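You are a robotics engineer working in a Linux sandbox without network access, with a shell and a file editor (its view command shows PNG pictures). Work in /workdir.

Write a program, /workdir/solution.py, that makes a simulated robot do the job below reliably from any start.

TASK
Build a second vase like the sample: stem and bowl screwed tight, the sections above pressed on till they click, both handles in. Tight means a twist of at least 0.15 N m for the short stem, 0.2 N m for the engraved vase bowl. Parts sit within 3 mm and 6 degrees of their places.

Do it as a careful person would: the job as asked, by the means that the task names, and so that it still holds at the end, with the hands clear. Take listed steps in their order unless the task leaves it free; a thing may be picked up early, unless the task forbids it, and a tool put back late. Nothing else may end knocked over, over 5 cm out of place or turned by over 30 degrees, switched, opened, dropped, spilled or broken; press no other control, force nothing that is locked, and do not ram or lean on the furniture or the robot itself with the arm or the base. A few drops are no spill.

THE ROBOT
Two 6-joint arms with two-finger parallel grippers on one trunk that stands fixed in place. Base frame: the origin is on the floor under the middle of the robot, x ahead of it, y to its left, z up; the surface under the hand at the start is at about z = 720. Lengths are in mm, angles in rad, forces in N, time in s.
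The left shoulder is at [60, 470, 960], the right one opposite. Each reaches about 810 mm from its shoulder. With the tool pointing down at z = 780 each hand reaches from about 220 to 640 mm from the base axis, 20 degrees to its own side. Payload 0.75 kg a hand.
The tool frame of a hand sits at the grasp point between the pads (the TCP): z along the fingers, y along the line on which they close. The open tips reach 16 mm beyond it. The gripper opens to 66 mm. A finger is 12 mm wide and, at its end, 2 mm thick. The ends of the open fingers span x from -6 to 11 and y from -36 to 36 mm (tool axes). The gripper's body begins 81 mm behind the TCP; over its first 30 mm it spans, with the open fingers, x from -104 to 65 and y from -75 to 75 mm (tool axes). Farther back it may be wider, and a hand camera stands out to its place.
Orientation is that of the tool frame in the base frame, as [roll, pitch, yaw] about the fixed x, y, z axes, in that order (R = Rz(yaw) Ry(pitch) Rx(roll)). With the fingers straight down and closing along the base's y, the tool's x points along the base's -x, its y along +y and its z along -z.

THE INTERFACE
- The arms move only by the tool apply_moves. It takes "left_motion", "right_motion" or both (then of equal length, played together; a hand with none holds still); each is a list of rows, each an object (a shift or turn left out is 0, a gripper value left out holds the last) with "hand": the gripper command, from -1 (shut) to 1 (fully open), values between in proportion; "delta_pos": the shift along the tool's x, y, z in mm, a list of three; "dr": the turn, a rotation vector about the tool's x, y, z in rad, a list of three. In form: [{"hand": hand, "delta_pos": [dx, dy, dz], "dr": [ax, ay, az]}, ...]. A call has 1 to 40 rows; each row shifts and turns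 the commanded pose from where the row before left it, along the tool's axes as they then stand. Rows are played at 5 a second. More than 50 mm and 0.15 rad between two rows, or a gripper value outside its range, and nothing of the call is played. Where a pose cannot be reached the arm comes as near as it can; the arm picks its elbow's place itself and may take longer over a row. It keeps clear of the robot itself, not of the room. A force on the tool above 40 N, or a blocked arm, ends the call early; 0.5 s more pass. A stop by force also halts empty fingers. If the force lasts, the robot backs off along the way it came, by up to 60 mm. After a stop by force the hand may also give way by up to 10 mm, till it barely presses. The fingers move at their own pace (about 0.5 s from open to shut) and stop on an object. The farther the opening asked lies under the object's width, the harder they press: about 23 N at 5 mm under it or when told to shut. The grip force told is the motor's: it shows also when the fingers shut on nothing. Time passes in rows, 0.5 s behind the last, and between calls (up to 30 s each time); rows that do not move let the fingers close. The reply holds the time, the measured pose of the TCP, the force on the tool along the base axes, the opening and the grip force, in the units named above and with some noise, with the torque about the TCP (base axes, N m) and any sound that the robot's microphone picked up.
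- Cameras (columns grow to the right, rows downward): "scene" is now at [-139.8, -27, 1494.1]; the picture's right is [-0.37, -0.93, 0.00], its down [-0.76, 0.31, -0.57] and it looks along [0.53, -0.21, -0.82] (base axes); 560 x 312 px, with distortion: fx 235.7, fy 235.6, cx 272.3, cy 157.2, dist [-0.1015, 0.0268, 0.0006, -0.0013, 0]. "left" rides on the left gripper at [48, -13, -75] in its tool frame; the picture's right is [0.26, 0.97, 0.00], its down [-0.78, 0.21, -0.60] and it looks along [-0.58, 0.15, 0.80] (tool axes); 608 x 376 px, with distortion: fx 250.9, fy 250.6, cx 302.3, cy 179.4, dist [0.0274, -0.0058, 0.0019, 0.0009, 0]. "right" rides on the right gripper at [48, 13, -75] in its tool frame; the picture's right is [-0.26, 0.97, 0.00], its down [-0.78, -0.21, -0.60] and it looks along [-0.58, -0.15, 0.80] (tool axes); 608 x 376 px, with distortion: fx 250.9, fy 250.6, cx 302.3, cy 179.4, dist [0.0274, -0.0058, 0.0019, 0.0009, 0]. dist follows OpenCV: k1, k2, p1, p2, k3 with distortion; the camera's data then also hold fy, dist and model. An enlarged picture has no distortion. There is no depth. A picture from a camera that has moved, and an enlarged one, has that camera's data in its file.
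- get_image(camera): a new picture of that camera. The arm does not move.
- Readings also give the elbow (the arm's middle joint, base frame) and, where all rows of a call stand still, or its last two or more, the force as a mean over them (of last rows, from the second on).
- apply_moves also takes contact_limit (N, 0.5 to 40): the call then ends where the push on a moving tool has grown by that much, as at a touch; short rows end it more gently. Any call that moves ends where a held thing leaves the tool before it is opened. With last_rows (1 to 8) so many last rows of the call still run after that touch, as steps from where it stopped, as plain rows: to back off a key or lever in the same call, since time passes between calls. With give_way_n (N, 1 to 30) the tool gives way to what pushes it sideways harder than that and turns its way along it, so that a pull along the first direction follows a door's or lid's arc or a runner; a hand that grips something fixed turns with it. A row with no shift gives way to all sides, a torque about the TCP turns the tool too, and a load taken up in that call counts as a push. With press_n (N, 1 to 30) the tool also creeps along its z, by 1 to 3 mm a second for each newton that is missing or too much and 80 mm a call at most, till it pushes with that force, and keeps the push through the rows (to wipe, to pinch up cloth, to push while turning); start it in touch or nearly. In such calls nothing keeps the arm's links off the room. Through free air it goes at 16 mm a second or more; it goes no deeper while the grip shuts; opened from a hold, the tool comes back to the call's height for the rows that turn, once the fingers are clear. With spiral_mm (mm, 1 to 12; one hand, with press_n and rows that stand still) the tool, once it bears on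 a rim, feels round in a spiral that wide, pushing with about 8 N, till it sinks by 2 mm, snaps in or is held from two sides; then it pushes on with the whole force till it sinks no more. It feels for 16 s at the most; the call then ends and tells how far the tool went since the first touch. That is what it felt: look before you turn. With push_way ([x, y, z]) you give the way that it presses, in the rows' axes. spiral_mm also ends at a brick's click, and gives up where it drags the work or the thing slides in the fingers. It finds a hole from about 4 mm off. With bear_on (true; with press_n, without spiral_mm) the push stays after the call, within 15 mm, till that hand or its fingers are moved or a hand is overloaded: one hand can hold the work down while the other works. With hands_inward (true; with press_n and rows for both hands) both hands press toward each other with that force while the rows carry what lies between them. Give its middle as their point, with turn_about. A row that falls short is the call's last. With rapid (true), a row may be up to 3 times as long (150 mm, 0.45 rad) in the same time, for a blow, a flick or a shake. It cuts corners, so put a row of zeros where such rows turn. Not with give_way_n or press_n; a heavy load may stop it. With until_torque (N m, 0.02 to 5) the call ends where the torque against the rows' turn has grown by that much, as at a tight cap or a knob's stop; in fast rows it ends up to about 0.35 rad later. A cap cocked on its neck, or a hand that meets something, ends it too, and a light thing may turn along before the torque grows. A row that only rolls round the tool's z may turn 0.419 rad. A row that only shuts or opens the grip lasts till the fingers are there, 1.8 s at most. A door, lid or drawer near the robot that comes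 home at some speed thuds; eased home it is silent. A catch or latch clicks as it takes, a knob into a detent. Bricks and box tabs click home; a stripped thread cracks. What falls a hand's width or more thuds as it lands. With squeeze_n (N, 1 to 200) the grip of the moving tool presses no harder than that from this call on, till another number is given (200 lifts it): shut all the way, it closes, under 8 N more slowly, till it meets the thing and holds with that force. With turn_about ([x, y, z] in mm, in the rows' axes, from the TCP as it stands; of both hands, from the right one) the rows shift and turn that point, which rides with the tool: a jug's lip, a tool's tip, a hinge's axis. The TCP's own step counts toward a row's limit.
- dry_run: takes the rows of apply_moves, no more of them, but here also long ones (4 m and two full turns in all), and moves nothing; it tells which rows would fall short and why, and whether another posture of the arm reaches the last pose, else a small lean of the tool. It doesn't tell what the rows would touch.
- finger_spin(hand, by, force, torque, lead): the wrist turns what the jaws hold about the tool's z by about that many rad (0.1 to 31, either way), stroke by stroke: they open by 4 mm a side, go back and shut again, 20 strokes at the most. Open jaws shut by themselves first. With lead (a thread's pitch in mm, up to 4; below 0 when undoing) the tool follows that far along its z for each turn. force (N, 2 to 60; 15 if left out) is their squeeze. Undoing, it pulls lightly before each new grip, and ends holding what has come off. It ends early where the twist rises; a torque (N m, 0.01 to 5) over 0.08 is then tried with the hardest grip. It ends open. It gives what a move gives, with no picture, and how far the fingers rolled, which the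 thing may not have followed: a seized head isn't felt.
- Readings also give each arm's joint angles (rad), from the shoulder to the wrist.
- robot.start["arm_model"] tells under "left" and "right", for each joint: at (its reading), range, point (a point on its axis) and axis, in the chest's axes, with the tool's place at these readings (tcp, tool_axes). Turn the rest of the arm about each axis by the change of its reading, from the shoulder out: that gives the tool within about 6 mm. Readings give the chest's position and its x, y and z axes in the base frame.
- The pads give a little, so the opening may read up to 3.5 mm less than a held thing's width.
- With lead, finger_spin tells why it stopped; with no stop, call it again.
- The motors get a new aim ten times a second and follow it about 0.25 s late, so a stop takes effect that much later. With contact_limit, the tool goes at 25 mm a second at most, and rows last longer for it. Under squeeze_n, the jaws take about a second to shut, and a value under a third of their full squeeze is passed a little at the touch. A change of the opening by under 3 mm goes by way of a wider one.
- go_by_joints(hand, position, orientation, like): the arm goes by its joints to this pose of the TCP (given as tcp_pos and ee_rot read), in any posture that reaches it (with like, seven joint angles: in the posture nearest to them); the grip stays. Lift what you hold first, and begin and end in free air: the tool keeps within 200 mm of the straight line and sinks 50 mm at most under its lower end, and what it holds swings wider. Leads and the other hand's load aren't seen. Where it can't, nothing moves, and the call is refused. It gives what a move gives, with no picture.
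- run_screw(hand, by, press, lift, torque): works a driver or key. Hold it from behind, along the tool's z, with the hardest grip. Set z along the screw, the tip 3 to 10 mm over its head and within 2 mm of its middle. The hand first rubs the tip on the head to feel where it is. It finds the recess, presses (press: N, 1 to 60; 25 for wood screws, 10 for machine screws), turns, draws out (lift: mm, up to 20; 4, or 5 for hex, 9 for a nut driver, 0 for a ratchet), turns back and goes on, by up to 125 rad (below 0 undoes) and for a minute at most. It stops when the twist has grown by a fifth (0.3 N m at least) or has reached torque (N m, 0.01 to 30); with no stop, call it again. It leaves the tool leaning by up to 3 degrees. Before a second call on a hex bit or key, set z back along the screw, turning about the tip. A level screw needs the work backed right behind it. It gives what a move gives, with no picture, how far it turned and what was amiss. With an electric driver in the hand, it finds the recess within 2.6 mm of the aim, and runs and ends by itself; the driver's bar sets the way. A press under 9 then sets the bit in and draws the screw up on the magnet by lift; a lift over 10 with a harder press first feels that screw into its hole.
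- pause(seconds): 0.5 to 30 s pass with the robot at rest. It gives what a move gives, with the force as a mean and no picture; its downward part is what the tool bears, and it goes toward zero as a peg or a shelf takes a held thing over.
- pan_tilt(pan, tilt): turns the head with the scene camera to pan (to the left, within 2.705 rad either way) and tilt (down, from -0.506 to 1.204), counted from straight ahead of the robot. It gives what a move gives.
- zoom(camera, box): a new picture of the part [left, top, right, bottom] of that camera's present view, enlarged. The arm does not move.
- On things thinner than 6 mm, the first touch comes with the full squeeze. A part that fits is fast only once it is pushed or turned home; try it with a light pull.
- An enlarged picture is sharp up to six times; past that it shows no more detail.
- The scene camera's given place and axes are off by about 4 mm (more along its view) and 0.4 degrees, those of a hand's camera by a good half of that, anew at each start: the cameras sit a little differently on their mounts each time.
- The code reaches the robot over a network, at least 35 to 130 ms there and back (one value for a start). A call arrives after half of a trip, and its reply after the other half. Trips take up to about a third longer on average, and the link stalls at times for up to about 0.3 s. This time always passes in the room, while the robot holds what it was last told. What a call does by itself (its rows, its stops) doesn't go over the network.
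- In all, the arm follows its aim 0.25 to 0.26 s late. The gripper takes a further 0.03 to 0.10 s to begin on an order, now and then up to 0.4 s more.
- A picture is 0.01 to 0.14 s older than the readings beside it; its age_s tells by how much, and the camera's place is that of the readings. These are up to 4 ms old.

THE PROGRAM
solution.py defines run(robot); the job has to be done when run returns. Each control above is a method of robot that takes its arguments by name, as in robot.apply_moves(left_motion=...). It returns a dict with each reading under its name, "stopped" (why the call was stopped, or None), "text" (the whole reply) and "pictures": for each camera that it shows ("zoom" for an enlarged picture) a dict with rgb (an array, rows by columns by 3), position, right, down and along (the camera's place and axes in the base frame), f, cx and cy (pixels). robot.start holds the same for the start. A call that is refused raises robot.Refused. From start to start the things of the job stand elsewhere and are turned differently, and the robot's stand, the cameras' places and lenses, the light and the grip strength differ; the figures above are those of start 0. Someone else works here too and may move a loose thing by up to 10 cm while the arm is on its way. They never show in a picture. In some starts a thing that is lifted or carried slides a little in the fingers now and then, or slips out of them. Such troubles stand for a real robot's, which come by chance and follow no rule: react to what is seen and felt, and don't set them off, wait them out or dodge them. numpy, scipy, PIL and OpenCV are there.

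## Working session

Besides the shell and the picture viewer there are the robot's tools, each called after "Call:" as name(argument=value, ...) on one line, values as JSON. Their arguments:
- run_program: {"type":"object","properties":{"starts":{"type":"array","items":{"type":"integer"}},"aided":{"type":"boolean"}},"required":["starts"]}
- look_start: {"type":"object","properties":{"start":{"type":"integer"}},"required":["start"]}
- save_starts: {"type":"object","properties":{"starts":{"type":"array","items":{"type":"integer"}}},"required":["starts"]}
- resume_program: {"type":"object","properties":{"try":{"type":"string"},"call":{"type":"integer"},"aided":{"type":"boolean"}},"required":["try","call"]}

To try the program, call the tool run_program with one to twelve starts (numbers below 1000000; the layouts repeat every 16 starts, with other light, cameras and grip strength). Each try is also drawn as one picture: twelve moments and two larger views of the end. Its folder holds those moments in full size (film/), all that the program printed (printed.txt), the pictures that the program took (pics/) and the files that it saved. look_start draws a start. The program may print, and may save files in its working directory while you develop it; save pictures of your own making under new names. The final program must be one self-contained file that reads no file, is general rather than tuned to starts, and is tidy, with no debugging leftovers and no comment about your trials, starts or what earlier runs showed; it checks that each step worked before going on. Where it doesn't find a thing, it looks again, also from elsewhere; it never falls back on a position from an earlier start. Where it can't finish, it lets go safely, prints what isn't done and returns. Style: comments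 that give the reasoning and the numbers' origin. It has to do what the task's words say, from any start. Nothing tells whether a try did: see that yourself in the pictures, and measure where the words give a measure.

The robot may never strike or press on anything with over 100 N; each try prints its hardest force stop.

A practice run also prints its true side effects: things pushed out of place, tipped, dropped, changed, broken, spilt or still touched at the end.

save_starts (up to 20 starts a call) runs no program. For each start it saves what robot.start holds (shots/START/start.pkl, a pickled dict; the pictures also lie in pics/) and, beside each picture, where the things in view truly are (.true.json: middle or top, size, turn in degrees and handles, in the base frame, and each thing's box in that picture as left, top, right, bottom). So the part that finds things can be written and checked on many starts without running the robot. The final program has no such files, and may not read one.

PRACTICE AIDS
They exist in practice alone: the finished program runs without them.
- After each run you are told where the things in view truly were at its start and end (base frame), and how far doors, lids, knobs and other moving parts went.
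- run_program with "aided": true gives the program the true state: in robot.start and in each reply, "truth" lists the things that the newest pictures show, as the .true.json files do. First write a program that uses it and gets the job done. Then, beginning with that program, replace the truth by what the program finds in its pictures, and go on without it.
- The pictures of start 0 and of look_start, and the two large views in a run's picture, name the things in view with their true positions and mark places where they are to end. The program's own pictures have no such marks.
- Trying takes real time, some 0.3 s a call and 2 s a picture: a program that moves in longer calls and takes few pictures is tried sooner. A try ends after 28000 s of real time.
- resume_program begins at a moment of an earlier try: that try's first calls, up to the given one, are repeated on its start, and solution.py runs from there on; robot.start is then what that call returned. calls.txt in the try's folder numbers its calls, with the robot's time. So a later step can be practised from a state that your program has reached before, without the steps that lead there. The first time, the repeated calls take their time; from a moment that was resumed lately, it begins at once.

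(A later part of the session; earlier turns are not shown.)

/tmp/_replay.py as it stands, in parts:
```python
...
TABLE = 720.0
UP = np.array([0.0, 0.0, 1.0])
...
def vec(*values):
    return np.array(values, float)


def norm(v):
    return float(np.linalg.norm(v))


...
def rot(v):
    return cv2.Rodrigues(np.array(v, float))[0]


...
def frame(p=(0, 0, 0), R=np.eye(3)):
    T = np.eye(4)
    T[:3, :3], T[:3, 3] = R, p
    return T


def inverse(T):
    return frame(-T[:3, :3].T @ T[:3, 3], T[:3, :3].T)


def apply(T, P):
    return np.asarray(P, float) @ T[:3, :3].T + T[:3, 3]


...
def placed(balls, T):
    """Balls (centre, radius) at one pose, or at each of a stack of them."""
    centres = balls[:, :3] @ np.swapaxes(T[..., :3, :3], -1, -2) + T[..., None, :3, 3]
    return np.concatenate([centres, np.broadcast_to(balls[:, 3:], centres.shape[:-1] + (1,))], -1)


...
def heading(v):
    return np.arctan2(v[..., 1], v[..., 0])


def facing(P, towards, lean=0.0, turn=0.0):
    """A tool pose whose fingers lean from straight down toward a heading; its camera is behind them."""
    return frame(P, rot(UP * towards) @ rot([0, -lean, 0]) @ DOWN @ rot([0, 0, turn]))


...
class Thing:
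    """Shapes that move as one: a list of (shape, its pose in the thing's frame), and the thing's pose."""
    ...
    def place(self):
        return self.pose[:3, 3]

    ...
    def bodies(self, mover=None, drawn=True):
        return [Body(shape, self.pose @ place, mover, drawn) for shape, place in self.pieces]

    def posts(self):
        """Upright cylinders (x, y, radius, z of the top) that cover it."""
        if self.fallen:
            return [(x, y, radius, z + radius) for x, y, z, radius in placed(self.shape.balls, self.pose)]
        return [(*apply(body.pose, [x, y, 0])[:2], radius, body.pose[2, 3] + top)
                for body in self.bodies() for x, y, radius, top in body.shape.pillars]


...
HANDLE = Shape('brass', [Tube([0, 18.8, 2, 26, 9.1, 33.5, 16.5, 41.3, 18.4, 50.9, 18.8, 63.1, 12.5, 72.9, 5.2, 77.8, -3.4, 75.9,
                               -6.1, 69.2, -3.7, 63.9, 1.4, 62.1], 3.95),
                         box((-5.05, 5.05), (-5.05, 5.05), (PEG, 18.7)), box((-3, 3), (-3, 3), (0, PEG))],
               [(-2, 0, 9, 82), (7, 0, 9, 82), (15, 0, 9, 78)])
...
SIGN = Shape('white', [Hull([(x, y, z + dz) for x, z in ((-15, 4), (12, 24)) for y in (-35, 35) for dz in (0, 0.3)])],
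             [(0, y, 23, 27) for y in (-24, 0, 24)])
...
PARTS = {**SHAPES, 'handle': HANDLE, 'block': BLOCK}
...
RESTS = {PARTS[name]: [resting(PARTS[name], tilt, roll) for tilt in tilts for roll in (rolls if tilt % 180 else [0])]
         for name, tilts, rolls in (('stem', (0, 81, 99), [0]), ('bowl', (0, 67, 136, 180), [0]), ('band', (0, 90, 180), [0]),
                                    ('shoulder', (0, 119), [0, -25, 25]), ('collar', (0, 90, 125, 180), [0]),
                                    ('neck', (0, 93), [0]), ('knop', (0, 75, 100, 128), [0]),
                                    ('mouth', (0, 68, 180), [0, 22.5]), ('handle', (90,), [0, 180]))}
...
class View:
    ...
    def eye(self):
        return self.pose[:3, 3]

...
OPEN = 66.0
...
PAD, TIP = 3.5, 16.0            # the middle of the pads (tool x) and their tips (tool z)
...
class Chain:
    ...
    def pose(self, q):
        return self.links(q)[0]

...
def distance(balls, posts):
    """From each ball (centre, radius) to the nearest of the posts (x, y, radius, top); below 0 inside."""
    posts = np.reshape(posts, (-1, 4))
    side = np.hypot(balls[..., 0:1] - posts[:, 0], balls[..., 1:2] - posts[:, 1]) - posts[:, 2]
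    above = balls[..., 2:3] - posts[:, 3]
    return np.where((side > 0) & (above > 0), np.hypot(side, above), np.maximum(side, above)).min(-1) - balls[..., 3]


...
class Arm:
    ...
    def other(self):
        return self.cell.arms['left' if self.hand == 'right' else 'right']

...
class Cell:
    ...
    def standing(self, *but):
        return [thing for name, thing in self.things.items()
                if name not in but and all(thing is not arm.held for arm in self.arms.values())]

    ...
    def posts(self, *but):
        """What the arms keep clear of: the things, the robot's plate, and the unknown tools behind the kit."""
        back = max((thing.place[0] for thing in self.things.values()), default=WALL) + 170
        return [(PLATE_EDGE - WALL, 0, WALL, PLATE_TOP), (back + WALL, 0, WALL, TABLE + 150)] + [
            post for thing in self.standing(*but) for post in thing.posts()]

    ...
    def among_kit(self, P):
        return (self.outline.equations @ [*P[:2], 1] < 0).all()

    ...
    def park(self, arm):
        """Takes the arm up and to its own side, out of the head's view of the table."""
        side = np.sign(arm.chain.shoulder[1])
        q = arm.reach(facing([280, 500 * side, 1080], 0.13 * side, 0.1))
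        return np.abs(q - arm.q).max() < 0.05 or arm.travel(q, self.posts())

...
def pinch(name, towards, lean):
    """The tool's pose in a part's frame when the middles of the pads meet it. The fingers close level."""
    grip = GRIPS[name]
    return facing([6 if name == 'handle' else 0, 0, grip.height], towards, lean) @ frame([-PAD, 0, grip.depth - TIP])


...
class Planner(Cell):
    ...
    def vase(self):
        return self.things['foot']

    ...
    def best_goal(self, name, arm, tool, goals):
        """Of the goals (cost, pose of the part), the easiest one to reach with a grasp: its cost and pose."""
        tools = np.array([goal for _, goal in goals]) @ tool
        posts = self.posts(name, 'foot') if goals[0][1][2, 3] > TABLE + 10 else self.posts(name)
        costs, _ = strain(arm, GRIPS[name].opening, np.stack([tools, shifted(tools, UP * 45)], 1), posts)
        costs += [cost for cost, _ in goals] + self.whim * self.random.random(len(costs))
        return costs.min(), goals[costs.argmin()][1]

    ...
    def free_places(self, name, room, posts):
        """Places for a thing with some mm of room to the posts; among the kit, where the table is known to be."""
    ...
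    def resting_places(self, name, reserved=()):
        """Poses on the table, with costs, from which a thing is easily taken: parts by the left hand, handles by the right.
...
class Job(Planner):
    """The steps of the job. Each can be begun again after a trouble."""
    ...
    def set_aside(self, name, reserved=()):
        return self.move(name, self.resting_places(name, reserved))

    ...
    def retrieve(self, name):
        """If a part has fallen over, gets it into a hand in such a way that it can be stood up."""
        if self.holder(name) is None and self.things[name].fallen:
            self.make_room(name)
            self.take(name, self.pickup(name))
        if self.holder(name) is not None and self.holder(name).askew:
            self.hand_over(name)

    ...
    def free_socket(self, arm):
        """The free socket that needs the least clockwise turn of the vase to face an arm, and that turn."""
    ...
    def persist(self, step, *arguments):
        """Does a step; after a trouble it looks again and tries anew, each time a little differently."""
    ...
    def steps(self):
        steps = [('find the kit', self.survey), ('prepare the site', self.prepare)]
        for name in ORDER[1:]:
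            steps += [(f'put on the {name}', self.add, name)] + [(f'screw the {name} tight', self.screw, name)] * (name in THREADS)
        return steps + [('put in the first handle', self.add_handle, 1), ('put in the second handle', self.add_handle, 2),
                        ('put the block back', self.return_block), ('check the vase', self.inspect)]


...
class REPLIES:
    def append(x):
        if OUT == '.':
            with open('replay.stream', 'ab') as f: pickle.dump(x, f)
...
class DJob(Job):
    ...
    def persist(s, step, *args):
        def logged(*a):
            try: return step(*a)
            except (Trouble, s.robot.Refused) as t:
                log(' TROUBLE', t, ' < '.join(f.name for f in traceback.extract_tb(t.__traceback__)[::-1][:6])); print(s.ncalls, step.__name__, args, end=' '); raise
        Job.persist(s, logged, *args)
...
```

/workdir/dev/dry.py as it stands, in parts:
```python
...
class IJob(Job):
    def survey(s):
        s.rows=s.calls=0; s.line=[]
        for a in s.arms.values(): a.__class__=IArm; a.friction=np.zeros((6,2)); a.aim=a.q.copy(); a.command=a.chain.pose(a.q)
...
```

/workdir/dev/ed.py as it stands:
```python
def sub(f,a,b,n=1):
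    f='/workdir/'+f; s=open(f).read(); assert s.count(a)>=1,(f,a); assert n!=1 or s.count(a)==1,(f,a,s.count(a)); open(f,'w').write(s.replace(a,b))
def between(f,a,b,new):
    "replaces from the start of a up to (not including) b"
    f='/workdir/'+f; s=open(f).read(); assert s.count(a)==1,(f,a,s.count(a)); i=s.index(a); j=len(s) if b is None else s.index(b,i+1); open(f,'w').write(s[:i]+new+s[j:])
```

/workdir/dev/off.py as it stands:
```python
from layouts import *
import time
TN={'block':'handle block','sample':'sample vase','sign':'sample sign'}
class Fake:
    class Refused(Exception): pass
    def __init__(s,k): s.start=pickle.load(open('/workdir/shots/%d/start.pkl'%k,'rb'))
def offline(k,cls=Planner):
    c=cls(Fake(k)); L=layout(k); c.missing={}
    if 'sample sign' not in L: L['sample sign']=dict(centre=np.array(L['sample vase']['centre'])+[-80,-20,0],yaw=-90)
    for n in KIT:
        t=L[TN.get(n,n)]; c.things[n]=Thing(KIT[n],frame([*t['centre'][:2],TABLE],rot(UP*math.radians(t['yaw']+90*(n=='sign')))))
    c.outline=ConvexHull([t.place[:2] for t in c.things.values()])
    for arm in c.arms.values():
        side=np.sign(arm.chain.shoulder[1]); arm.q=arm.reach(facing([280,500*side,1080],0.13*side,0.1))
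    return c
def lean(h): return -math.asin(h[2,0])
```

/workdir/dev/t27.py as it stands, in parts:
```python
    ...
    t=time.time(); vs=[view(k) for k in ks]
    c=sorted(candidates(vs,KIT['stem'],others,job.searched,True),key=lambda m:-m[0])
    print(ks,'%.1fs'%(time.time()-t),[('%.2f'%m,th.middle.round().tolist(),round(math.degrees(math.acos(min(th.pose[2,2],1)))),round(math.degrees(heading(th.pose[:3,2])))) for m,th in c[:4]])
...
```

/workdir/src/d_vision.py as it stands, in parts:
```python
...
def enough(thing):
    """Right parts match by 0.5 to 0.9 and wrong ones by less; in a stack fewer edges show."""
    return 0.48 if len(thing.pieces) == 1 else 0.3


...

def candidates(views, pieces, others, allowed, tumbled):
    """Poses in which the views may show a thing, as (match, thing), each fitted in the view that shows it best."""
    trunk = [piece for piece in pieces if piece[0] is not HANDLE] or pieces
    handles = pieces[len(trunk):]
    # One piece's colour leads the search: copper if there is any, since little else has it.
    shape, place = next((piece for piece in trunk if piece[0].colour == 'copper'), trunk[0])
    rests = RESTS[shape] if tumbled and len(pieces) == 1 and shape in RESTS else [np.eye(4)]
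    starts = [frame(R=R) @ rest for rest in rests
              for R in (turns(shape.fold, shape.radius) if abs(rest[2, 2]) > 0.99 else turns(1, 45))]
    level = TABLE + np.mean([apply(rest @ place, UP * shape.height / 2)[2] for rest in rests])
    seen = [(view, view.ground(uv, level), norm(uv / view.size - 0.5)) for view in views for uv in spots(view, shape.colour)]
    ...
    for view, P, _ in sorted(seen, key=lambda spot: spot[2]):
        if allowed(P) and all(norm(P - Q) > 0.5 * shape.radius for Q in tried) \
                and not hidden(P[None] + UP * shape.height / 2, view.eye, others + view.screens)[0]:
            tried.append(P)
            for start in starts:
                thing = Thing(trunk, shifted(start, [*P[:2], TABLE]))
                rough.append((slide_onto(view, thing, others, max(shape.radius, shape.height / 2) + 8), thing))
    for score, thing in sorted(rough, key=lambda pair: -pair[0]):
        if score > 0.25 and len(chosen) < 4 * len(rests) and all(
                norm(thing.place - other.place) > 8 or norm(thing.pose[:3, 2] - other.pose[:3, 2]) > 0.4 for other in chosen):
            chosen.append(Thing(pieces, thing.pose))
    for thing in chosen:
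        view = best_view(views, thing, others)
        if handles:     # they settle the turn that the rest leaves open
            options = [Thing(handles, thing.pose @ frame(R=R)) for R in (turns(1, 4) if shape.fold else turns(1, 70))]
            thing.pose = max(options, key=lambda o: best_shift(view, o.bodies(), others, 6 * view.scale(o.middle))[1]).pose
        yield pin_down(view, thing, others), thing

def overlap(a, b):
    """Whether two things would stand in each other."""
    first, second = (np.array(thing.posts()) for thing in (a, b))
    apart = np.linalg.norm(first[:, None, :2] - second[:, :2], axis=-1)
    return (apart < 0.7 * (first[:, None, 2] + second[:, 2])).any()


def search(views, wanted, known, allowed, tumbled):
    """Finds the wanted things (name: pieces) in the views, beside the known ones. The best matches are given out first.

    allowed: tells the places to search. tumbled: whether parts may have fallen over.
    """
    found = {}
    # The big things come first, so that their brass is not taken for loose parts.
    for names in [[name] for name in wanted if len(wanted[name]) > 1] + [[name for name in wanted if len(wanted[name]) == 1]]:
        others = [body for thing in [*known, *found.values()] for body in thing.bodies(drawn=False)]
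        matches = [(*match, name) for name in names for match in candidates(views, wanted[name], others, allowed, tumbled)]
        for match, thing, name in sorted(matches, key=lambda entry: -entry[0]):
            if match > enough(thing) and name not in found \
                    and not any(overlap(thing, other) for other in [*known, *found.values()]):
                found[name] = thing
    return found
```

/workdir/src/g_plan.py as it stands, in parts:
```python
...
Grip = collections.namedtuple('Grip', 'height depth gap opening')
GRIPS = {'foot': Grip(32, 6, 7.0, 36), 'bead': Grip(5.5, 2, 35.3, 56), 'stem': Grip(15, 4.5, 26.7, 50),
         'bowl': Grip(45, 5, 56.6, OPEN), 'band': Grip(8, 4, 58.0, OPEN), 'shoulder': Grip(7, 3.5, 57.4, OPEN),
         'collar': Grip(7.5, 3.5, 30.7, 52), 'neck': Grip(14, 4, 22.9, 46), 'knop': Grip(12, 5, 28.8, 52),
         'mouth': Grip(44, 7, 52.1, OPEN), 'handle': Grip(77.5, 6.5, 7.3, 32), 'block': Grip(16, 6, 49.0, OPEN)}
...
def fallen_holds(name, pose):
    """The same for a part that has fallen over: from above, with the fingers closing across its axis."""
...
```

View /workdir/pics/m.png

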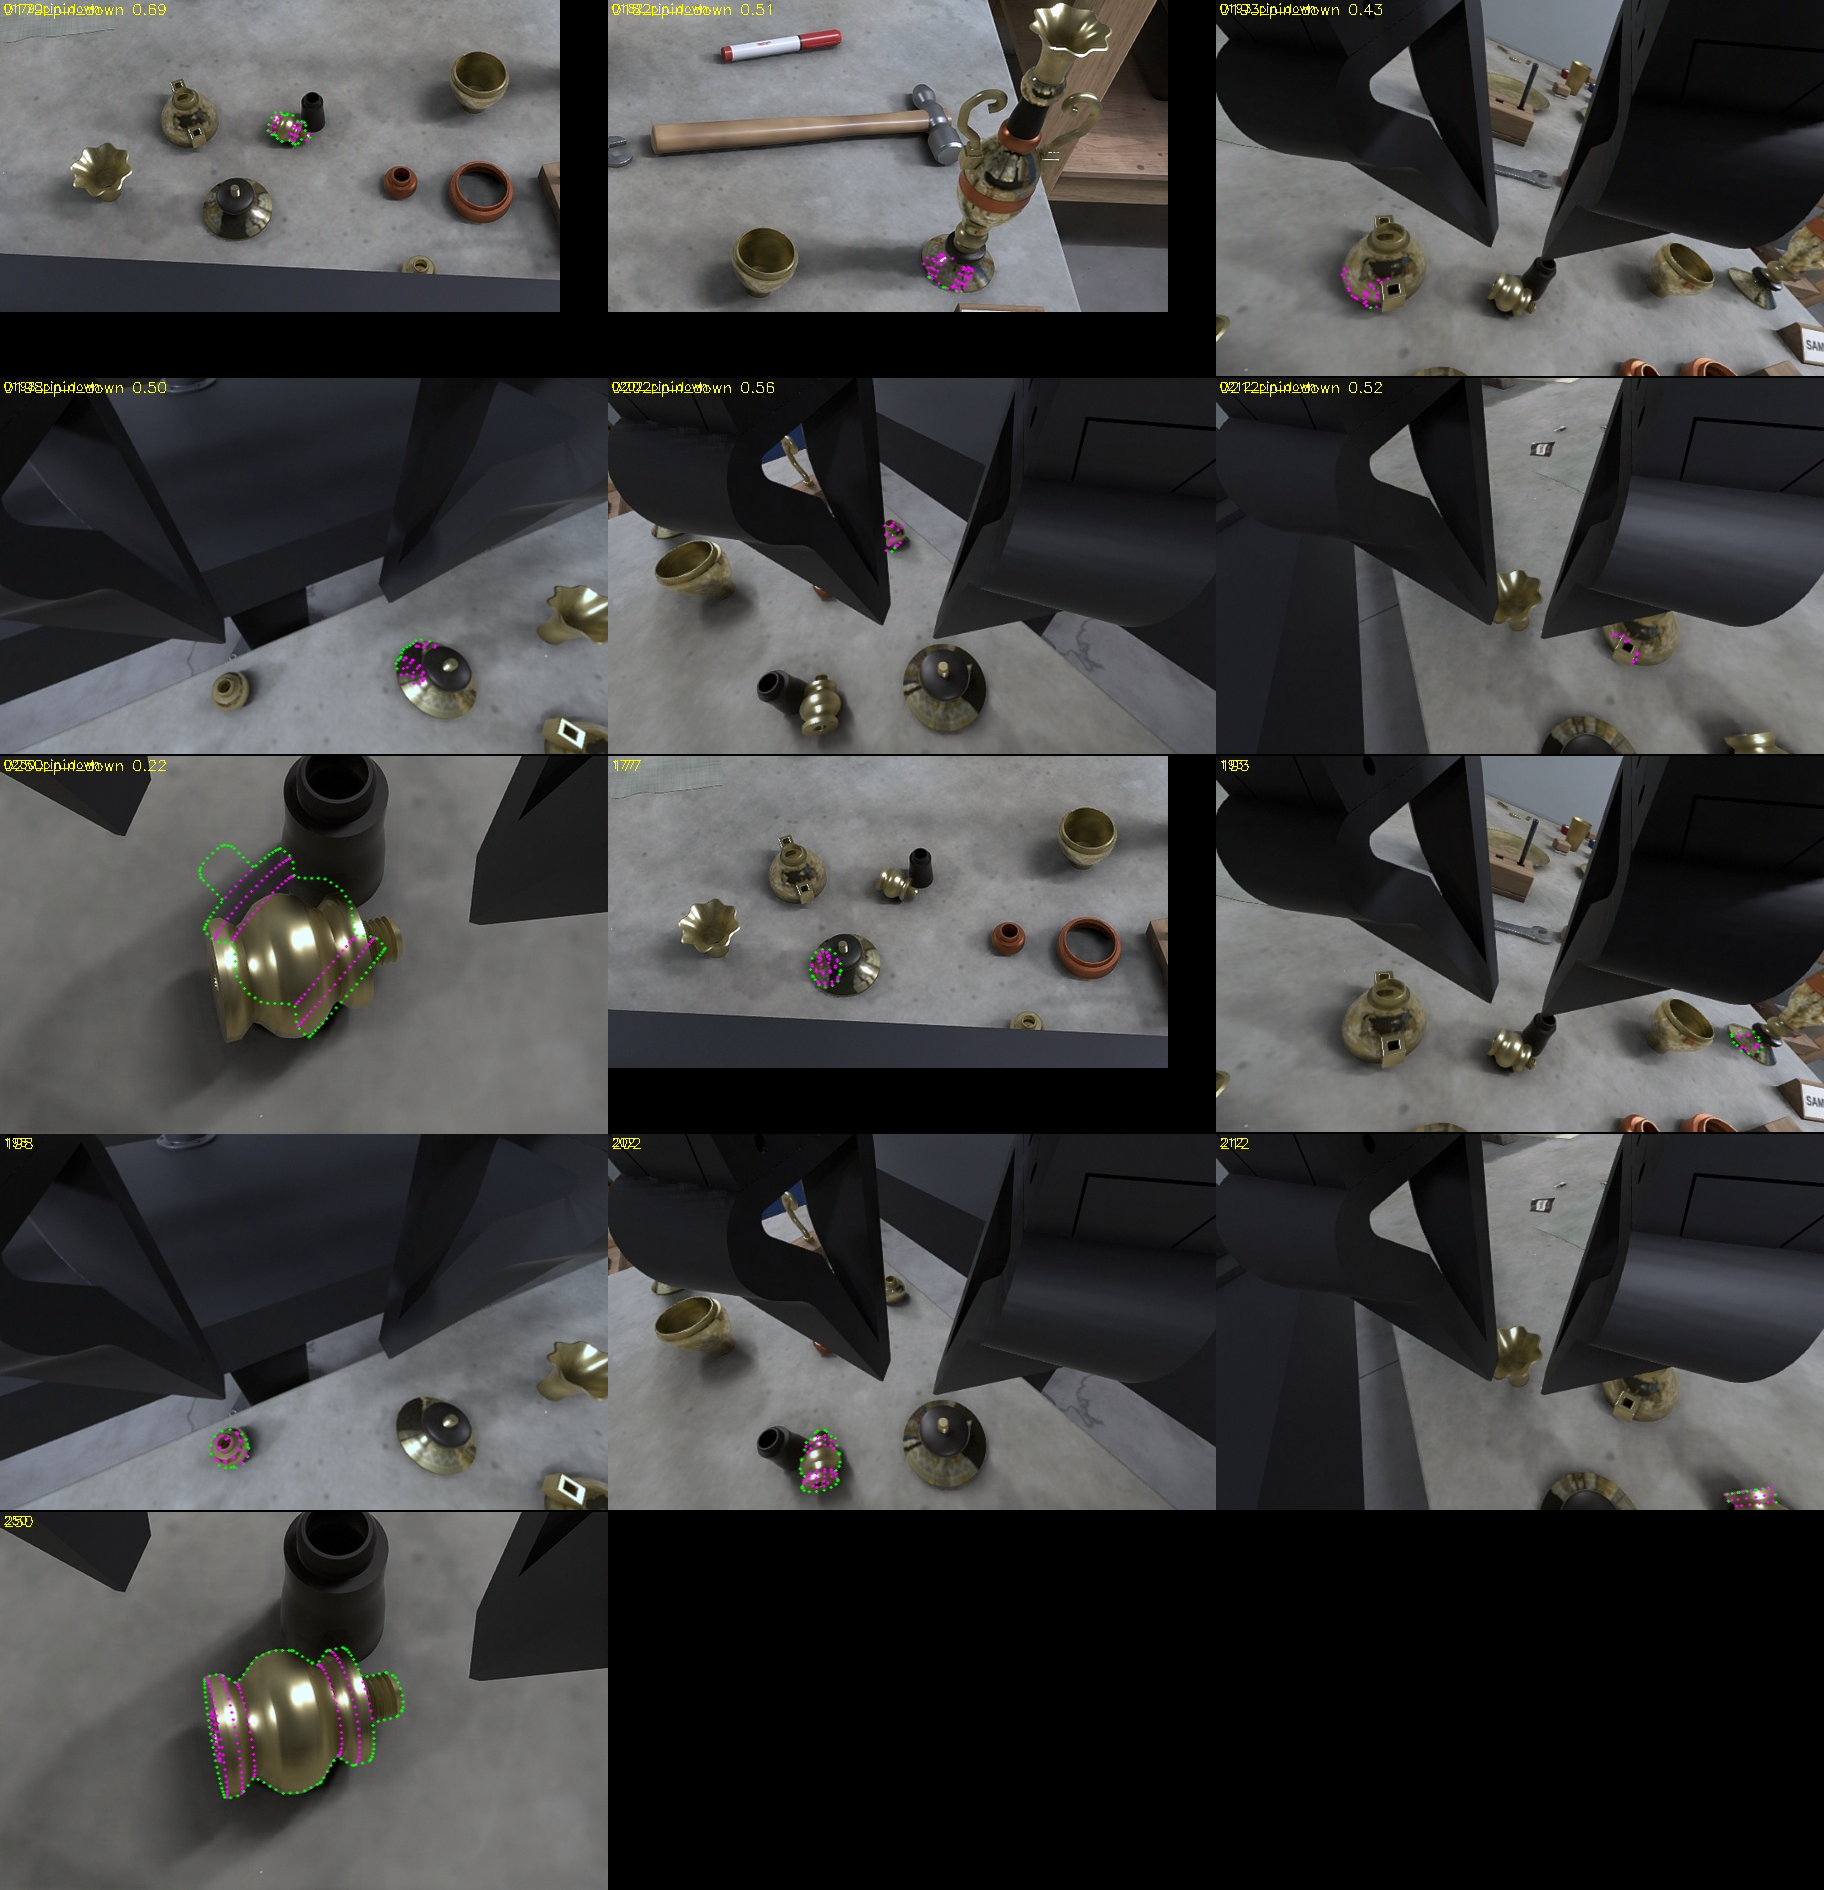

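```bash
cd /workdir/dev && python3 - <<'P'
from ed import *
sub('src/d_vision.py', '''def candidates(views, pieces, others, allowed, tumbled):
    """Poses in which the views may show a thing, as (match, thing), each fitted in the view that shows it best."""
''', '''def overlap(thing, others):
    """Whether a thing would stand in one of some others."""
    first, second = np.array(thing.posts()), np.reshape([post for other in others for post in other.posts()], (-1, 4))
    apart = np.linalg.norm(first[:, None, :2] - second[:, :2], axis=-1)
    return (apart < 0.7 * (first[:, None, 2] + second[:, 2])).any()


def candidates(views, pieces, known, allowed, tumbled):
    """Poses in which the views may show a thing, as (match, thing), each fitted in the view that shows it best."""
    others = [body for thing in known for body in thing.bodies(drawn=False)]
''')
between('src/d_vision.py', "def overlap(a, b):", "def search(", "")
sub('src/d_vision.py', "        if score > 0.25 and len(chosen) < 4 * len(rests) and all(", "        if score > 0.25 and len(chosen) < 4 * len(rests) and not overlap(thing, known) and all(")
between('src/d_vision.py', "        others = [body for thing in [*known, *found.values()] for body", "                found[name] = thing", '''        matches = [(*match, name) for name in names
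                   for match in candidates(views, wanted[name], known + list(found.values()), allowed, tumbled)]
        for match, thing, name in sorted(matches, key=lambda entry: -entry[0]):
            if match > enough(thing) and name not in found and not overlap(thing, known + list(found.values())):
''')
sub('dev/t27.py', "KIT['stem'],others,job", "KIT['stem'],job.standing(),job")
P
python3 t27.py
```

```text
[177, 178, 179, 180, 181, 182] 6.3s [('0.55', [362.0, 54.0, 733.0], 100, -107), ('0.48', [361.0, 53.0, 734.0], 86, -116), ('0.35', [366.0, 64.0, 734.0], 77, 73), ('0.33', [365.0, 61.0, 733.0], 103, 57)]
[250] 4.5s [('0.74', [363.0, 54.0, 733.0], 98, -110), ('0.51', [366.0, 63.0, 735.0], 82, 70), ('0.39', [363.0, 54.0, 733.0], 78, -116), ('0.14', [364.0, 56.0, 732.0], 80, 46)]
[193] 3.6s [('0.48', [364.0, 54.0, 732.0], 99, -109), ('0.37', [363.0, 54.0, 733.0], 82, -120), ('0.27', [361.0, 57.0, 735.0], 73, 107), ('0.23', [363.0, 59.0, 735.0], 100, 87)]
[202] 3.4s [('0.61', [363.0, 54.0, 733.0], 98, -109), ('0.39', [366.0, 63.0, 735.0], 82, 70), ('0.26', [364.0, 55.0, 733.0], 85, -118), ('0.21', [364.0, 62.0, 735.0], 65, 112)]
[212] 2.7s [('0.64', [363.0, 54.0, 733.0], 95, -111), ('0.37', [362.0, 60.0, 733.0], 108, 16), ('0.34', [365.0, 54.0, 733.0], 113, 72), ('0.33', [365.0, 58.0, 734.0], 71, 110)]
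[198] 1.5s [('0.17', [276.0, 258.0, 732.0], 95, -113), ('0.12', [280.0, 264.0, 735.0], 90, 58), ('0.04', [280.0, 264.0, 733.0], 89, -167)]
```

```bash
cd /workdir/dev && cat > t28.py <<'P'
from dry import *
rng=np.random.default_rng(int(sys.argv[1]))
class HJob(IJob):
    def meeting(s,name,giver,hold,gap):
        r=Job.meeting(s,name,giver,hold,gap)
        if giver.held is not None: s.line.append('meet%.1f@%s'%(r[0],None if r[1] is None else r[1][:3,3].round().astype(int)))
        return r
for shape,rests in RESTS.items():
    name=[n for n in PARTS if PARTS[n] is shape][0]
    for rest in rests:
        if rest[2,2]>0.9: continue
        k=int(rng.integers(16)); c=offline(k,HJob); c.survey(); t=time.time()
        thing=c.things.pop(name) if name in c.things else Thing([(HANDLE,np.eye(4))],np.eye(4))
        for _ in range(1000):
            P=vec(rng.uniform(250,560),rng.uniform(-200,300),TABLE); thing.pose=frame(P,rot(UP*rng.uniform(0,6.3)))@rest
            if c.among_kit(P) and distance(placed(shape.balls,thing.pose),c.posts()).min()>-3: break
        c.things[name]=thing
        def step():
            try: c.retrieve(name); name=='handle' or c.set_aside(name) or c.line.append('NOPLACE')
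            except Trouble as e: c.line.append('!![%s %s]'%(e,'<'.join(f.name for f in traceback.extract_tb(e.__traceback__)[::-1][:3]))); raise
        try:
            with contextlib.redirect_stdout(None): c.persist(step)
        except Trouble: c.line.append('FAILED')
        line=[x for i,x in enumerate(c.line) if x not in c.line[:i]]
        print(name,'tilt %.0f'%math.degrees(math.acos(rest[2,2])),'L%d'%k,P[:2].round(),' '.join(line)[:330],'| %.0fs'%(time.time()-t),flush=True)
P
(timeout 570 python3 t28.py 1 > /tmp/d0.txt 2>&1 &  timeout 570 python3 t28.py 2 > /tmp/d1.txt 2>&1; wait); cat /tmp/d0.txt /tmp/d1.txt
```

```text
stem tilt 81 L7 [347.  12.] stem:l-1.53/1.8 meet1.3@[327  93 953] >[353  19] | 4s
stem tilt 99 L8 [377.  75.] stem:l1.41/1.5 meet1.7@[ 338  -24 1024] >[345  19] | 4s
bowl tilt 67 L13 [ 392. -169.] bowl:r1.57/3.1 meet0.7@[366 106 859] >[401 148] | 4s
bowl tilt 136 L12 [514.  96.] bowl:l0.57/2.4 meet1.3@[294 -17 976] >[305  12] | 4s
bowl tilt 180 L5 [408.  55.] bowl:l-0.40/4.4 meet1.8@[ 332   51 1005] >[319  34] | 9s
band tilt 90 L13 [317. 120.] kno (^65/45) >[449 195] band:l1.57/0.9 meet0.8@[310 130 894] >[281  53] | 7s
band tilt 180 L15 [381.  95.] band:l-0.20/3.2 meet3.4@[ 361  117 1017] !![there is no place for the band put<put<move] FAILED | 11s
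shoulder tilt 119 L15 [446. 205.] shoulder:l1.26/3.7 meet1.6@[ 367   68 1001] !![there is no place for the shoulder put<put<move] FAILED | 3s
shoulder tilt 119 L15 [367.  10.] shoulder:r1.06/1.3 meet1.4@[399 154 877] >[413 212] | 4s
shoulder tilt 119 L8 [495. 180.] shoulder:l-1.26/1.6 meet0.8@[425  33 885] !![there is no place for the shoulder put<put<move] FAILED | 3s
collar tilt 90 L5 [407. 193.] collar:l-1.37/3.0 meet1.0@[309  43 874] >[293  33] | 3s
collar tilt 125 L14 [444. 147.] collar:l-0.96/3.5 meet1.7@[310 -19 911] >[305  77] | 3s
collar tilt 180 L8 [556. 179.] collar:l0.40/3.3 meet2.4@[338 161 992] >[359   9] | 6s
neck tilt 93 L4 [ 406. -192.] neck:r-1.42/2.6 meet1.6@[334 -40 835] >[339 -24] | 3s
knop tilt 75 L9 [513. 103.] !![no hand gets at the knop make_room<retrieve<step] FAILED | 0s
knop tilt 100 L15 [258.  23.] knop:r1.40/2.4 meet1.4@[419  45 944] >[329 -17] | 2s
knop tilt 128 L15 [370. 196.] ban (^74/45) >[461 345] knop:l-0.91/1.5 meet1.3@[370  24 926] >[329 -17] | 4s
mouth tilt 68 L7 [339. 191.] mouth:l1.39/3.1 meet1.0@[365  76 899] >[328  34] | 2s
mouth tilt 68 L8 [379.  32.] mouth:l1.39/1.6 meet0.8@[425 125 831] >[359  -2] | 3s
mouth tilt 180 L1 [484. -31.] mouth:r0.40/2.8 meet2.0@[ 465   41 1004] >[422 100] | 9s
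handle tilt 90 L2 [534. 135.] handle:l-1.37/2.1 meet1.2@[383  18 883] | 2s
handle tilt 90 L6 [251. -17.] !![no hand gets at the handle make_room<retrieve<step] FAILED | 0s
stem tilt 81 L13 [343. 207.] nec >[449 204] stem:l1.41/3.8 meet2.4@[405 -12 898] >[353  25] | 7s
stem tilt 99 L4 [457.  11.] stem:l-1.33/3.6 meet2.0@[388  54 853] >[380  37] | 2s
bowl tilt 67 L14 [462.  -4.] bowl:l1.57/1.9 meet0.9@[354 118 893] >[305  78] | 4s
bowl tilt 136 L15 [357.  56.] bowl:l-0.77/1.3 meet1.5@[332 129 978] >[365  -4] | 4s
bowl tilt 180 L14 [355.  61.] bowl:l-0.00/2.6 meet3.0@[451 131 972] !![the right arm finds no way go<put<put] >[425 -30] bowl:r0.15/0.6 (^67/45) >[329  66] | 17s
band tilt 90 L12 [391. 249.] band:l-1.57/1.3 meet1.0@[330  31 843] >[374  25] | 2s
band tilt 180 L7 [390.  44.] band:l-0.00/3.7 meet3.9@[324  60 961] >[342  23] | 10s
shoulder tilt 119 L6 [330.  33.] shoulder:l1.06/1.2 meet0.9@[309  45 873] !![there is no place for the shoulder put<put<move] FAILED | 3s
shoulder tilt 119 L8 [452. 276.] shoulder:l1.06/2.5 meet1.3@[ 319 -169  957] !![there is no place for the shoulder put<put<move] FAILED | 3s
shoulder tilt 119 L1 [ 477. -171.] shoulder:r1.26/1.5 meet0.9@[352  13 914] >[513 208] | 3s
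collar tilt 90 L3 [306. 169.] collar:l1.57/1.4 meet1.7@[366  78 897] >[342  21] | 2s
collar tilt 125 L5 [344. 273.] collar:l-0.96/3.4 meet1.2@[425   4 960] >[293 -27] | 3s
collar tilt 180 L2 [387. 155.] collar:l0.40/3.0 meet2.4@[389 131 997] >[335 -10] | 10s
neck tilt 93 L6 [364. -78.] bowl:r0.15/0.8 (^69/45) >[317  64] neck:r1.22/6.3 meet2.7@[309  72 911] >[413  60] | 4s
knop tilt 75 L2 [514. 184.] knop:l-1.31/2.7 meet2.1@[390  53 851] >[323   2] | 2s
knop tilt 100 L7 [337. 146.] !![no hand gets at the knop make_room<retrieve<step] FAILED | 0s
knop tilt 128 L15 [ 329. -118.] bead:l0.30/1.5 >[377  34] knop:r-0.51/5.1 meet1.9@[373  50 988] >[329 -17] | 4s
mouth tilt 68 L4 [ 445. -194.] !![no hand gets at the mouth make_room<retrieve<step] FAILED | 0s
mouth tilt 68 L1 [531. -82.] !![no hand gets at the mouth make_room<retrieve<step] FAILED | 0s
mouth tilt 180 L0 [ 425. -102.] mouth:r-0.40/2.5 meet2.1@[464  40 997] >[413 112] | 9s
handle tilt 90 L8 [454. 241.] handle:l-1.57/3.0 meet0.8@[300  23 884] | 3s
handle tilt 90 L5 [505. 173.] handle:l-1.57/1.2 meet1.2@[476 -20 993] | 2s
```

```bash
cd /workdir; grep -c "left the tool" runs/02[5-9]*/log.txt 2>/dev/null | grep -v ":0"; grep -h "left the tool" runs/02[5-9]*/log.txt | grep "#" | cut -c1-120; for d in runs/029_*; do echo $d $(grep -c "slid" $d/log.txt) $(grep "regard" $d/log.txt | awk '{print}' | python3 -c "
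import sys,re
out=[]
for l in sys.stdin:
    v=[float(x) for x in re.findall(r'-?\d+\.?\d*(?:e-?\d+)?', l.split('regard')[1])]
    if max(map(abs,v[1:4]))>3 or max(map(abs,v[4:7]))>6: out.append((l.split()[0],v))
print(out)") ; done
```

```text
runs/028_start0/log.txt:4
runs/029_start10/log.txt:2
runs/029_start11/log.txt:2
runs/029_start4/log.txt:1
runs/029_start6/log.txt:2
runs/029_start9/log.txt:2
 467  856 # apply_moves heard: thud | stopped in row 20 (right hand): the held thing left the tool; the commanded pose i
 784 1388 # apply_moves stopped in row 3 (right hand): the held thing left the tool; the commanded pose is now the measu
 425  811 # apply_moves stopped in row 14 (left hand): the held thing left the tool; the commanded pose is now the measu
 470  891 # apply_moves heard: thud | stopped in row 26 (left hand): the held thing left the tool; the commanded pose is
 602 1098 # apply_moves heard: thud, thud | stopped in row 39 (left hand): the held thing left the tool; the commanded p
 171  348 # apply_moves stopped in row 11 (left hand): the held thing left the tool; the commanded pose is now the measu
 482  878 # apply_moves stopped in row 9 (left hand): the held thing left the tool; the commanded pose is now the measur
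runs/029_start1 0 [('88', [0.92, -2.31, 0.01, 4.66, 0.3, -7.6, -0.1])]
runs/029_start10 44 [('517', [0.9, -0.98, 5.06, -0.81, -0.0, -0.5, 0.1]), ('776', [0.76, 1.03, 0.82, 3.39, -0.2, -0.2, 1.3])]
runs/029_start11 15 [('116', [0.97, -1.17, 4.63, -0.35, -0.4, -0.3, 0.2])]
runs/029_start13 40 [('568', [0.87, -0.42, 0.86, 3.13, -0.8, -0.4, 0.1]), ('621', [0.75, 0.2, 3.55, 4.11, 0.2, 0.2, 0.0]), ('661', [0.7, 0.5, -1.08, 3.32, 0.5, 0.2, -6.2])]
runs/029_start14 0 []
runs/029_start2 38 []
runs/029_start3 36 []
runs/029_start4 27 []
runs/029_start6 6 []
runs/029_start7 44 [('638', [0.78, 2.53, -3.66, 1.87, 3.3, -0.6, 2.5]), ('798', [0.8, 0.48, 0.57, 12.11, 0.9, -3.9, 2.4])]
runs/029_start8 37 []
runs/029_start9 35 []
```

```bash
cd /workdir/dev && cat > t29.py <<'P'
from dry import *
for k in (8,15,6):
    c=offline(k,IJob); c.survey(); name='shoulder'
    goals=c.resting_places(name); print(k,len(goals),sorted({tuple(g[:2,3].round().astype(int).tolist()) for _,g in goals}), len(c.free_places(name,22,c.posts(name))))
    print([ (n,t.place[:2].round().tolist()) for n,t in c.things.items()])
    for lean in (0,0.15,0.3,0.45,0.6,-0.2,-0.4): print(lean,[round(c.best_goal(name,arm,pinch(name,0,lean),goals)[0],1) for arm in (c.left,c.right)],end='; ')
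    print()
P
python3 t29.py
```

```text
8 180 [(359, 382), (359, 394), (359, 406), (371, 358), (371, 370), (395, 58), (407, 346), (455, 322), (455, 334), (467, 322), (467, 334), (467, 346), (479, 334), (479, 346), (575, 130)] 109
[('sample', [555.0, -165.0]), ('block', [372.0, -91.0]), ('sign', [475.0, -185.0]), ('foot', [487.0, 88.0]), ('bead', [445.0, -11.0]), ('stem', [318.0, 49.0]), ('bowl', [580.0, 238.0]), ('band', [377.0, 254.0]), ('shoulder', [464.0, 341.0]), ('collar', [507.0, 253.0]), ('neck', [558.0, 313.0]), ('knop', [412.0, 135.0]), ('mouth', [447.0, 442.0])]
0 [np.float64(0.0), np.float64(inf)]; 0.15 [np.float64(0.0), np.float64(inf)]; 0.3 [np.float64(0.4), np.float64(4.8)]; 0.45 [np.float64(0.5), np.float64(3.9)]; 0.6 [np.float64(0.6), np.float64(3.7)]; -0.2 [np.float64(0.0), np.float64(inf)]; -0.4 [np.float64(0.0), np.float64(3.8)]; 
15 156 [(401, 212), (401, 224), (401, 248), (413, 236), (413, 248), (413, 260), (425, 224), (449, 236), (461, 236), (461, 248), (473, 224), (473, 236), (473, 248)] 81
[('sample', [455.0, -215.0]), ('block', [277.0, -169.0]), ('sign', [375.0, -235.0]), ('foot', [443.0, 120.0]), ('bead', [305.0, -79.0]), ('stem', [401.0, 382.0]), ('bowl', [425.0, -24.0]), ('band', [334.0, 146.0]), ('shoulder', [462.0, 232.0]), ('collar', [232.0, 199.0]), ('neck', [306.0, 29.0]), ('knop', [308.0, 266.0]), ('mouth', [312.0, 349.0])]
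0 [np.float64(0.0), np.float64(inf)]; 0.15 [np.float64(0.0), np.float64(inf)]; 0.3 [np.float64(0.0), np.float64(inf)]; 0.45 [np.float64(0.5), np.float64(inf)]; 0.6 [np.float64(0.6), np.float64(inf)]; -0.2 [np.float64(0.0), np.float64(inf)]; -0.4 [np.float64(0.0), np.float64(inf)]; 
6 156 [(365, 112), (377, 148), (377, 160), (377, 172), (389, 124), (389, 136), (389, 148), (389, 160), (389, 172), (425, 136), (437, 124), (437, 136), (449, 100)] 93
[('sample', [455.0, -315.0]), ('block', [293.0, -221.0]), ('sign', [375.0, -335.0]), ('foot', [422.0, -29.0]), ('bead', [399.0, -195.0]), ('stem', [283.0, 6.0]), ('bowl', [420.0, -127.0]), ('band', [312.0, -127.0]), ('shoulder', [381.0, 164.0]), ('collar', [319.0, -50.0]), ('neck', [389.0, 39.0]), ('knop', [224.0, -67.0]), ('mouth', [276.0, 149.0])]
0 [np.float64(0.0), np.float64(inf)]; 0.15 [np.float64(0.0), np.float64(inf)]; 0.3 [np.float64(0.0), np.float64(inf)]; 0.45 [np.float64(0.5), np.float64(inf)]; 0.6 [np.float64(0.5), np.float64(inf)]; -0.2 [np.float64(0.0), np.float64(inf)]; -0.4 [np.float64(0.0), np.float64(inf)]; 
```

```bash
cd /workdir/dev && cat > t28.py <<'P'
from dry import *
import copy
rng=np.random.default_rng(int(sys.argv[1]))
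class HJob(IJob):
    def meeting(s,name,giver,hold,gap):
        r=Job.meeting(s,name,giver,hold,gap)
        if giver.held is not None: s.line.append('meet%.1f'%(r[0]))
        return r
    def watch(s,*a): return Job.watch(s,*a)
def clone(c):
    memo={id(v):v for v in [*PARTS.values(),SIGN,c.robot]}
    return copy.deepcopy(c,memo)
bad=total=0
for k in map(int,sys.argv[2:]):
    c=offline(k,HJob); 
    for what,step,*args in c.steps():
        name=args[0] if step.__name__=='add' else 'handle' if step.__name__=='add_handle' else None
        if name and PARTS[name] in RESTS:
            shape=PARTS[name]; rests=[r for r in RESTS[shape] if r[2,2]<0.9]; rest=rests[rng.integers(len(rests))]
            d=clone(c); d.line=[]; t=time.time()
            if name=='handle':
                src=d.things['block'].place; d.things['block'].pieces.pop(); thing=Thing([(HANDLE,np.eye(4))],np.eye(4))
                for _ in range(2):
                    a=d.free_socket(d.right)[1]
                    if a>0.3: d.vase.pose=d.vase.pose@frame(R=rot(-UP*a))
            else:
                thing=d.things.pop(name); src=thing.place; d.vacated+=thing.posts()
            for _ in range(1000):
                P=src+(d.vase.place-src)*rng.uniform(0,1)+rng.normal(0,35,3); P[2]=TABLE; thing.pose=frame(P,rot(UP*rng.uniform(0,6.3)))@rest
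                if P[0]>225 and distance(placed(shape.balls,thing.pose),c.posts(name)[2:]).min()>-3: break
            d.things[name]=thing
            for a in d.arms.values(): d.park(a)
            def logged():
                try: getattr(d,step.__name__)(*args)
                except Trouble as e: d.line.append('!![%s %s]'%(e,'<'.join(f.name for f in traceback.extract_tb(e.__traceback__)[::-1][:3]))); raise
            keep=d.recover
            try:
                with contextlib.redirect_stdout(None): d.persist(lambda *a: logged(),*args)
            except Trouble: d.line.append('FAILED'); bad+=1
            total+=1
            line=[x for i,x in enumerate(d.line) if x not in d.line[:i] and not x.startswith('(^')]
            near=min(((distance(placed(shape.balls,frame(P)@rest),o.posts()).min(),n) for n,o in c.things.items() if n!=name))
            if any('!!' in x for x in line) or 'v' in os.environ: print(name,'tilt %.0f'%math.degrees(math.acos(rest[2,2])),'L%d'%k,P[:2].round(),'near',near[1],round(near[0]),' '.join(line)[:330],'| %.0fs'%(time.time()-t),flush=True)
        c.persist(step,*args)
print('failed',bad,'of',total)
P
(timeout 570 python3 t28.py 1 0 1 2 3 4 5 > /tmp/d0.txt 2>&1 &  timeout 570 python3 t28.py 2 6 7 9 11 13 14 > /tmp/d1.txt 2>&1; wait); cat /tmp/d0.txt /tmp/d1.txt
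```

```text
bowl tilt 136 L0 [606. -43.] near collar 26 !![no hand gets at the bowl make_room<retrieve<fetch] FAILED | 0s
band tilt 90 L0 [462. 119.] near foot 2 !![no hand gets at the band make_room<retrieve<fetch] FAILED | 0s
collar tilt 180 L0 [452. 107.] near foot 6 !![no hand gets at the collar make_room<retrieve<fetch] FAILED | 2s
handle tilt 90 L0 [455.  -0.] near foot 50 !![no hand gets at the handle make_room<add_handle<logged] FAILED | 0s
shoulder tilt 119 L2 [346. 292.] near mouth 31 shoulder:l-1.06/1.7 meet1.2 !![there is no place for the shoulder put<put<move] FAILED | 5s
collar tilt 90 L2 [429. -26.] near block 34 !![no hand gets at the collar make_room<retrieve<fetch] FAILED | 1s
mouth tilt 68 L2 [291. 179.] near foot 39 !![no hand gets at the mouth make_room<retrieve<fetch] FAILED | 0s
bowl tilt 67 L3 [256.  -5.] near block -2 !![no hand gets at the bowl make_room<retrieve<fetch] FAILED | 1s
band tilt 180 L3 [418. 104.] near knop 24 band:l0.20/3.2 meet2.8 !![there is no place for the band put<put<move] FAILED | 10s
neck tilt 93 L3 [388.  90.] near knop 34 !![no hand gets at the neck make_room<retrieve<fetch] FAILED | 0s
mouth tilt 180 L3 [344. 286.] near foot 129 mouth:l-0.00/3.2 meet3.5 !![there is no place for the mouth put<put<move] FAILED | 12s
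handle tilt 90 L3 [346.   8.] near block -8 !![no hand gets at the handle make_room<add_handle<logged] FAILED | 0s
handle tilt 90 L3 [377.  80.] near foot 30 !![no hand gets at the handle make_room<add_handle<logged] FAILED | 0s
stem tilt 99 L4 [489.  18.] near shoulder 32 !![no hand gets at the stem make_room<retrieve<fetch] FAILED | 0s
bowl tilt 67 L4 [483. -40.] near knop 20 !![no hand gets at the bowl make_room<retrieve<fetch] FAILED | 0s
collar tilt 90 L4 [496. 123.] near foot 69 collar:l-1.57/2.4 meet1.5 !![the right arm finds no way go<put<put] >[340  -9] col | 11s
collar tilt 125 L5 [413.  31.] near block -3 !![no hand gets at the collar make_room<retrieve<fetch] FAILED | 0s
failed 16 of 60
knop tilt 128 L6 [232. -88.] near block 93 !![no hand gets at the knop make_room<retrieve<fetch] FAILED | 0s
bowl tilt 67 L7 [476. -30.] near sample 42 !![no hand gets at the bowl make_room<retrieve<fetch] FAILED | 1s
band tilt 180 L7 [259. 196.] near knop 48 band:l-0.40/3.1 meet1.6 !![there is no place for the band put<put<move] FAILED | 13s
shoulder tilt 119 L7 [291. 122.] near foot 5 !![no hand gets at the shoulder make_room<retrieve<fetch] FAILED | 1s
collar tilt 125 L7 [293. 307.] near mouth 75 collar:l-0.96/1.4 meet1.6 !![there is no place for the collar put<put<move] FAILED | 5s
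neck tilt 93 L7 [450. 180.] near mouth 54 neck:l1.52/2.4 meet2.7 !![there is no place for the neck put<put<move] FAILED | 9s
knop tilt 75 L7 [318. 150.] near foot 21 !![no hand gets at the knop make_room<retrieve<fetch] FAILED | 0s
mouth tilt 68 L7 [420. 160.] near foot 21 !![no hand gets at the mouth make_room<retrieve<fetch] FAILED | 0s
handle tilt 90 L7 [390. -17.] near block 0 !![no hand gets at the handle make_room<add_handle<logged] FAILED | 0s
handle tilt 90 L7 [276.  52.] near block 26 handle:l1.37/3.6 !![the left arm finds no way go<seize<seize] handle:l1.37/3.7 handle:l1.37/3.5 handle:l1.37/4.2 handle:l1.37/3.9 handle:l1.37/4.1 handle:l1.37/3.8 FAILED | 110s
handle tilt 90 L9 [400.  -2.] near foot 36 !![no hand gets at the handle make_room<add_handle<logged] FAILED | 1s
collar tilt 125 L11 [356. 162.] near foot 0 !![no hand gets at the collar make_room<retrieve<fetch] FAILED | 0s
mouth tilt 68 L11 [412. 114.] near foot 2 !![no hand gets at the mouth make_room<retrieve<fetch] FAILED | 0s
handle tilt 90 L11 [266.  98.] near foot 14 !![no hand gets at the handle make_room<add_handle<logged] FAILED | 0s
collar tilt 125 L13 [275. 112.] near foot 10 !![no hand gets at the collar make_room<retrieve<fetch] FAILED | 0s
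mouth tilt 68 L13 [287. -14.] near foot 10 !![no hand gets at the mouth make_room<retrieve<fetch] FAILED | 0s
handle tilt 90 L13 [290.  -4.] near foot -11 !![no hand gets at the handle make_room<add_handle<logged] FAILED | 0s
stem tilt 81 L14 [313.  52.] near foot -6 !![no hand gets at the stem make_room<retrieve<fetch] FAILED | 1s
knop tilt 75 L14 [ 448. -126.] near block 36 knop:r1.31/3.0 meet3.0 !![the left arm cannot reach its place reach<glide<back_off] | 7s
failed 18 of 60
```

```bash
cd /workdir/dev && python3 - <<'P'
from ed import *
between('src/g_plan.py', "def fallen_holds(name, pose):", "\n\ndef approach", '''def fallen_holds(name, pose):
    """The same for a part that has fallen over: from above, with the fingers closing across its axis or the handle's bow."""
    grip, bow = FALLEN_GRIPS[name], HANDLE.solids[0]
    spines = zip(bow.path[5:50:7], bow.along[5:50:7]) if name == 'handle' else [(UP * grip.height, UP)]
    costs, tools = [], []
    for P, along in spines:
        headings = heading(pose[:3, :3] @ along) + np.arange(0, 6, math.pi / 6 if pose[2, 2] < -0.95 else math.pi)
        for towards, lean, roll in itertools.product(headings, np.arange(-4, 5) * 0.2, (0, 0.2, -0.2, 0.4, -0.4)):
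            T = frame(apply(pose, P), rot(roll * vec(math.cos(towards), math.sin(towards), 0))) @ facing([0, 0, 0], towards, lean)
            tool = inverse(pose) @ T @ frame([-PAD, 0, grip.depth - TIP])
            lowest = T[2, 3] + grip.depth * T[2, 2] - grip.opening / 2 * abs(T[2, 1])       # of the open fingertips
            if tool[2, 2] > -0.35 and (roll == 0 or lowest > TABLE + 1.5 and pose[2, 2] > -0.95):
                costs.append(2 * abs(lean) + 4 * abs(roll))
                tools.append(tool)
    return np.array(costs), np.array(tools)
''')
between('src/g_plan.py', "# A fallen part is held at the same ring", "Grasp = ", '''# A fallen part is held at the same ring, or else below the lugs, by the tube, by the bow; with less room to spare.
FALLEN_GRIPS = {name: grip._replace(depth=3.5, opening=min(grip.gap + 18, OPEN)) for name, grip in (
    GRIPS | {'shoulder': Grip(3, 0, 57.4, 0), 'mouth': Grip(8, 0, 19.5, 0)}).items()}
''')
P
(timeout 570 python3 t28.py 1 0 1 2 3 4 5 > /tmp/d0.txt 2>&1 &  timeout 570 python3 t28.py 2 6 7 9 11 13 14 > /tmp/d1.txt 2>&1; wait); cat /tmp/d0.txt /tmp/d1.txt
```

```text
band tilt 90 L0 [462. 119.] near foot 2 !![no hand gets at the band make_room<retrieve<fetch] FAILED | 1s
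collar tilt 180 L0 [452. 107.] near foot 6 !![no hand gets at the collar make_room<retrieve<fetch] FAILED | 3s
mouth tilt 68 L2 [291. 179.] near foot 39 !![no hand gets at the mouth make_room<retrieve<fetch] FAILED | 0s
bowl tilt 67 L3 [256.  -5.] near block -2 !![no hand gets at the bowl make_room<retrieve<fetch] FAILED | 1s
band tilt 180 L3 [418. 104.] near knop 24 band:l0.20/3.5 meet3.3 !![there is no place for the band put<put<move] FAILED | 9s
mouth tilt 180 L3 [344. 286.] near foot 129 mouth:l0.00/3.2 meet3.1 !![there is no place for the mouth put<put<move] FAILED | 13s
failed 6 of 60
bowl tilt 67 L7 [476. -30.] near sample 42 !![no hand gets at the bowl make_room<retrieve<fetch] FAILED | 1s
band tilt 180 L7 [259. 196.] near knop 48 band:l-0.40/3.4 meet2.5 !![there is no place for the band put<put<move] FAILED | 10s
shoulder tilt 119 L7 [291. 122.] near foot 5 shoulder:l0.87/4.8 meet1.7 !![there is no place for the shoulder put<put<move] FAILED | 4s
collar tilt 125 L7 [293. 307.] near mouth 75 collar:l-0.96/1.6 meet1.6 !![there is no place for the collar put<put<move] FAILED | 4s
neck tilt 93 L7 [450. 180.] near mouth 54 neck:l1.52/2.3 meet2.5 !![there is no place for the neck put<put<move] FAILED | 7s
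knop tilt 75 L7 [318. 150.] near foot 21 knop:l1.46/4.7 meet2.5 !![there is no place for the knop put<put<move] FAILED | 7s
mouth tilt 68 L7 [420. 160.] near foot 21 mouth:l1.19/3.7 meet1.7 !![there is no place for the mouth put<put<move] FAILED | 6s
handle tilt 90 L9 [400.  -2.] near foot 36 !![no hand can pick up the fallen handle pickup<add_handle<logged] FAILED | 4s
collar tilt 125 L11 [356. 162.] near foot 0 !![no hand gets at the collar make_room<retrieve<fetch] FAILED | 2s
mouth tilt 68 L11 [412. 114.] near foot 2 !![no hand gets at the mouth make_room<retrieve<fetch] FAILED | 0s
handle tilt 90 L11 [266.  98.] near foot 14 !![no hand gets at the handle make_room<add_handle<logged] FAILED | 1s
collar tilt 125 L13 [275. 112.] near foot 10 !![no hand gets at the collar make_room<retrieve<fetch] FAILED | 2s
handle tilt 90 L13 [290.  -4.] near foot -11 !![no hand gets at the handle make_room<add_handle<logged] FAILED | 1s
stem tilt 81 L14 [313.  52.] near foot -6 !![no hand gets at the stem make_room<retrieve<fetch] FAILED | 2s
failed 14 of 60
```

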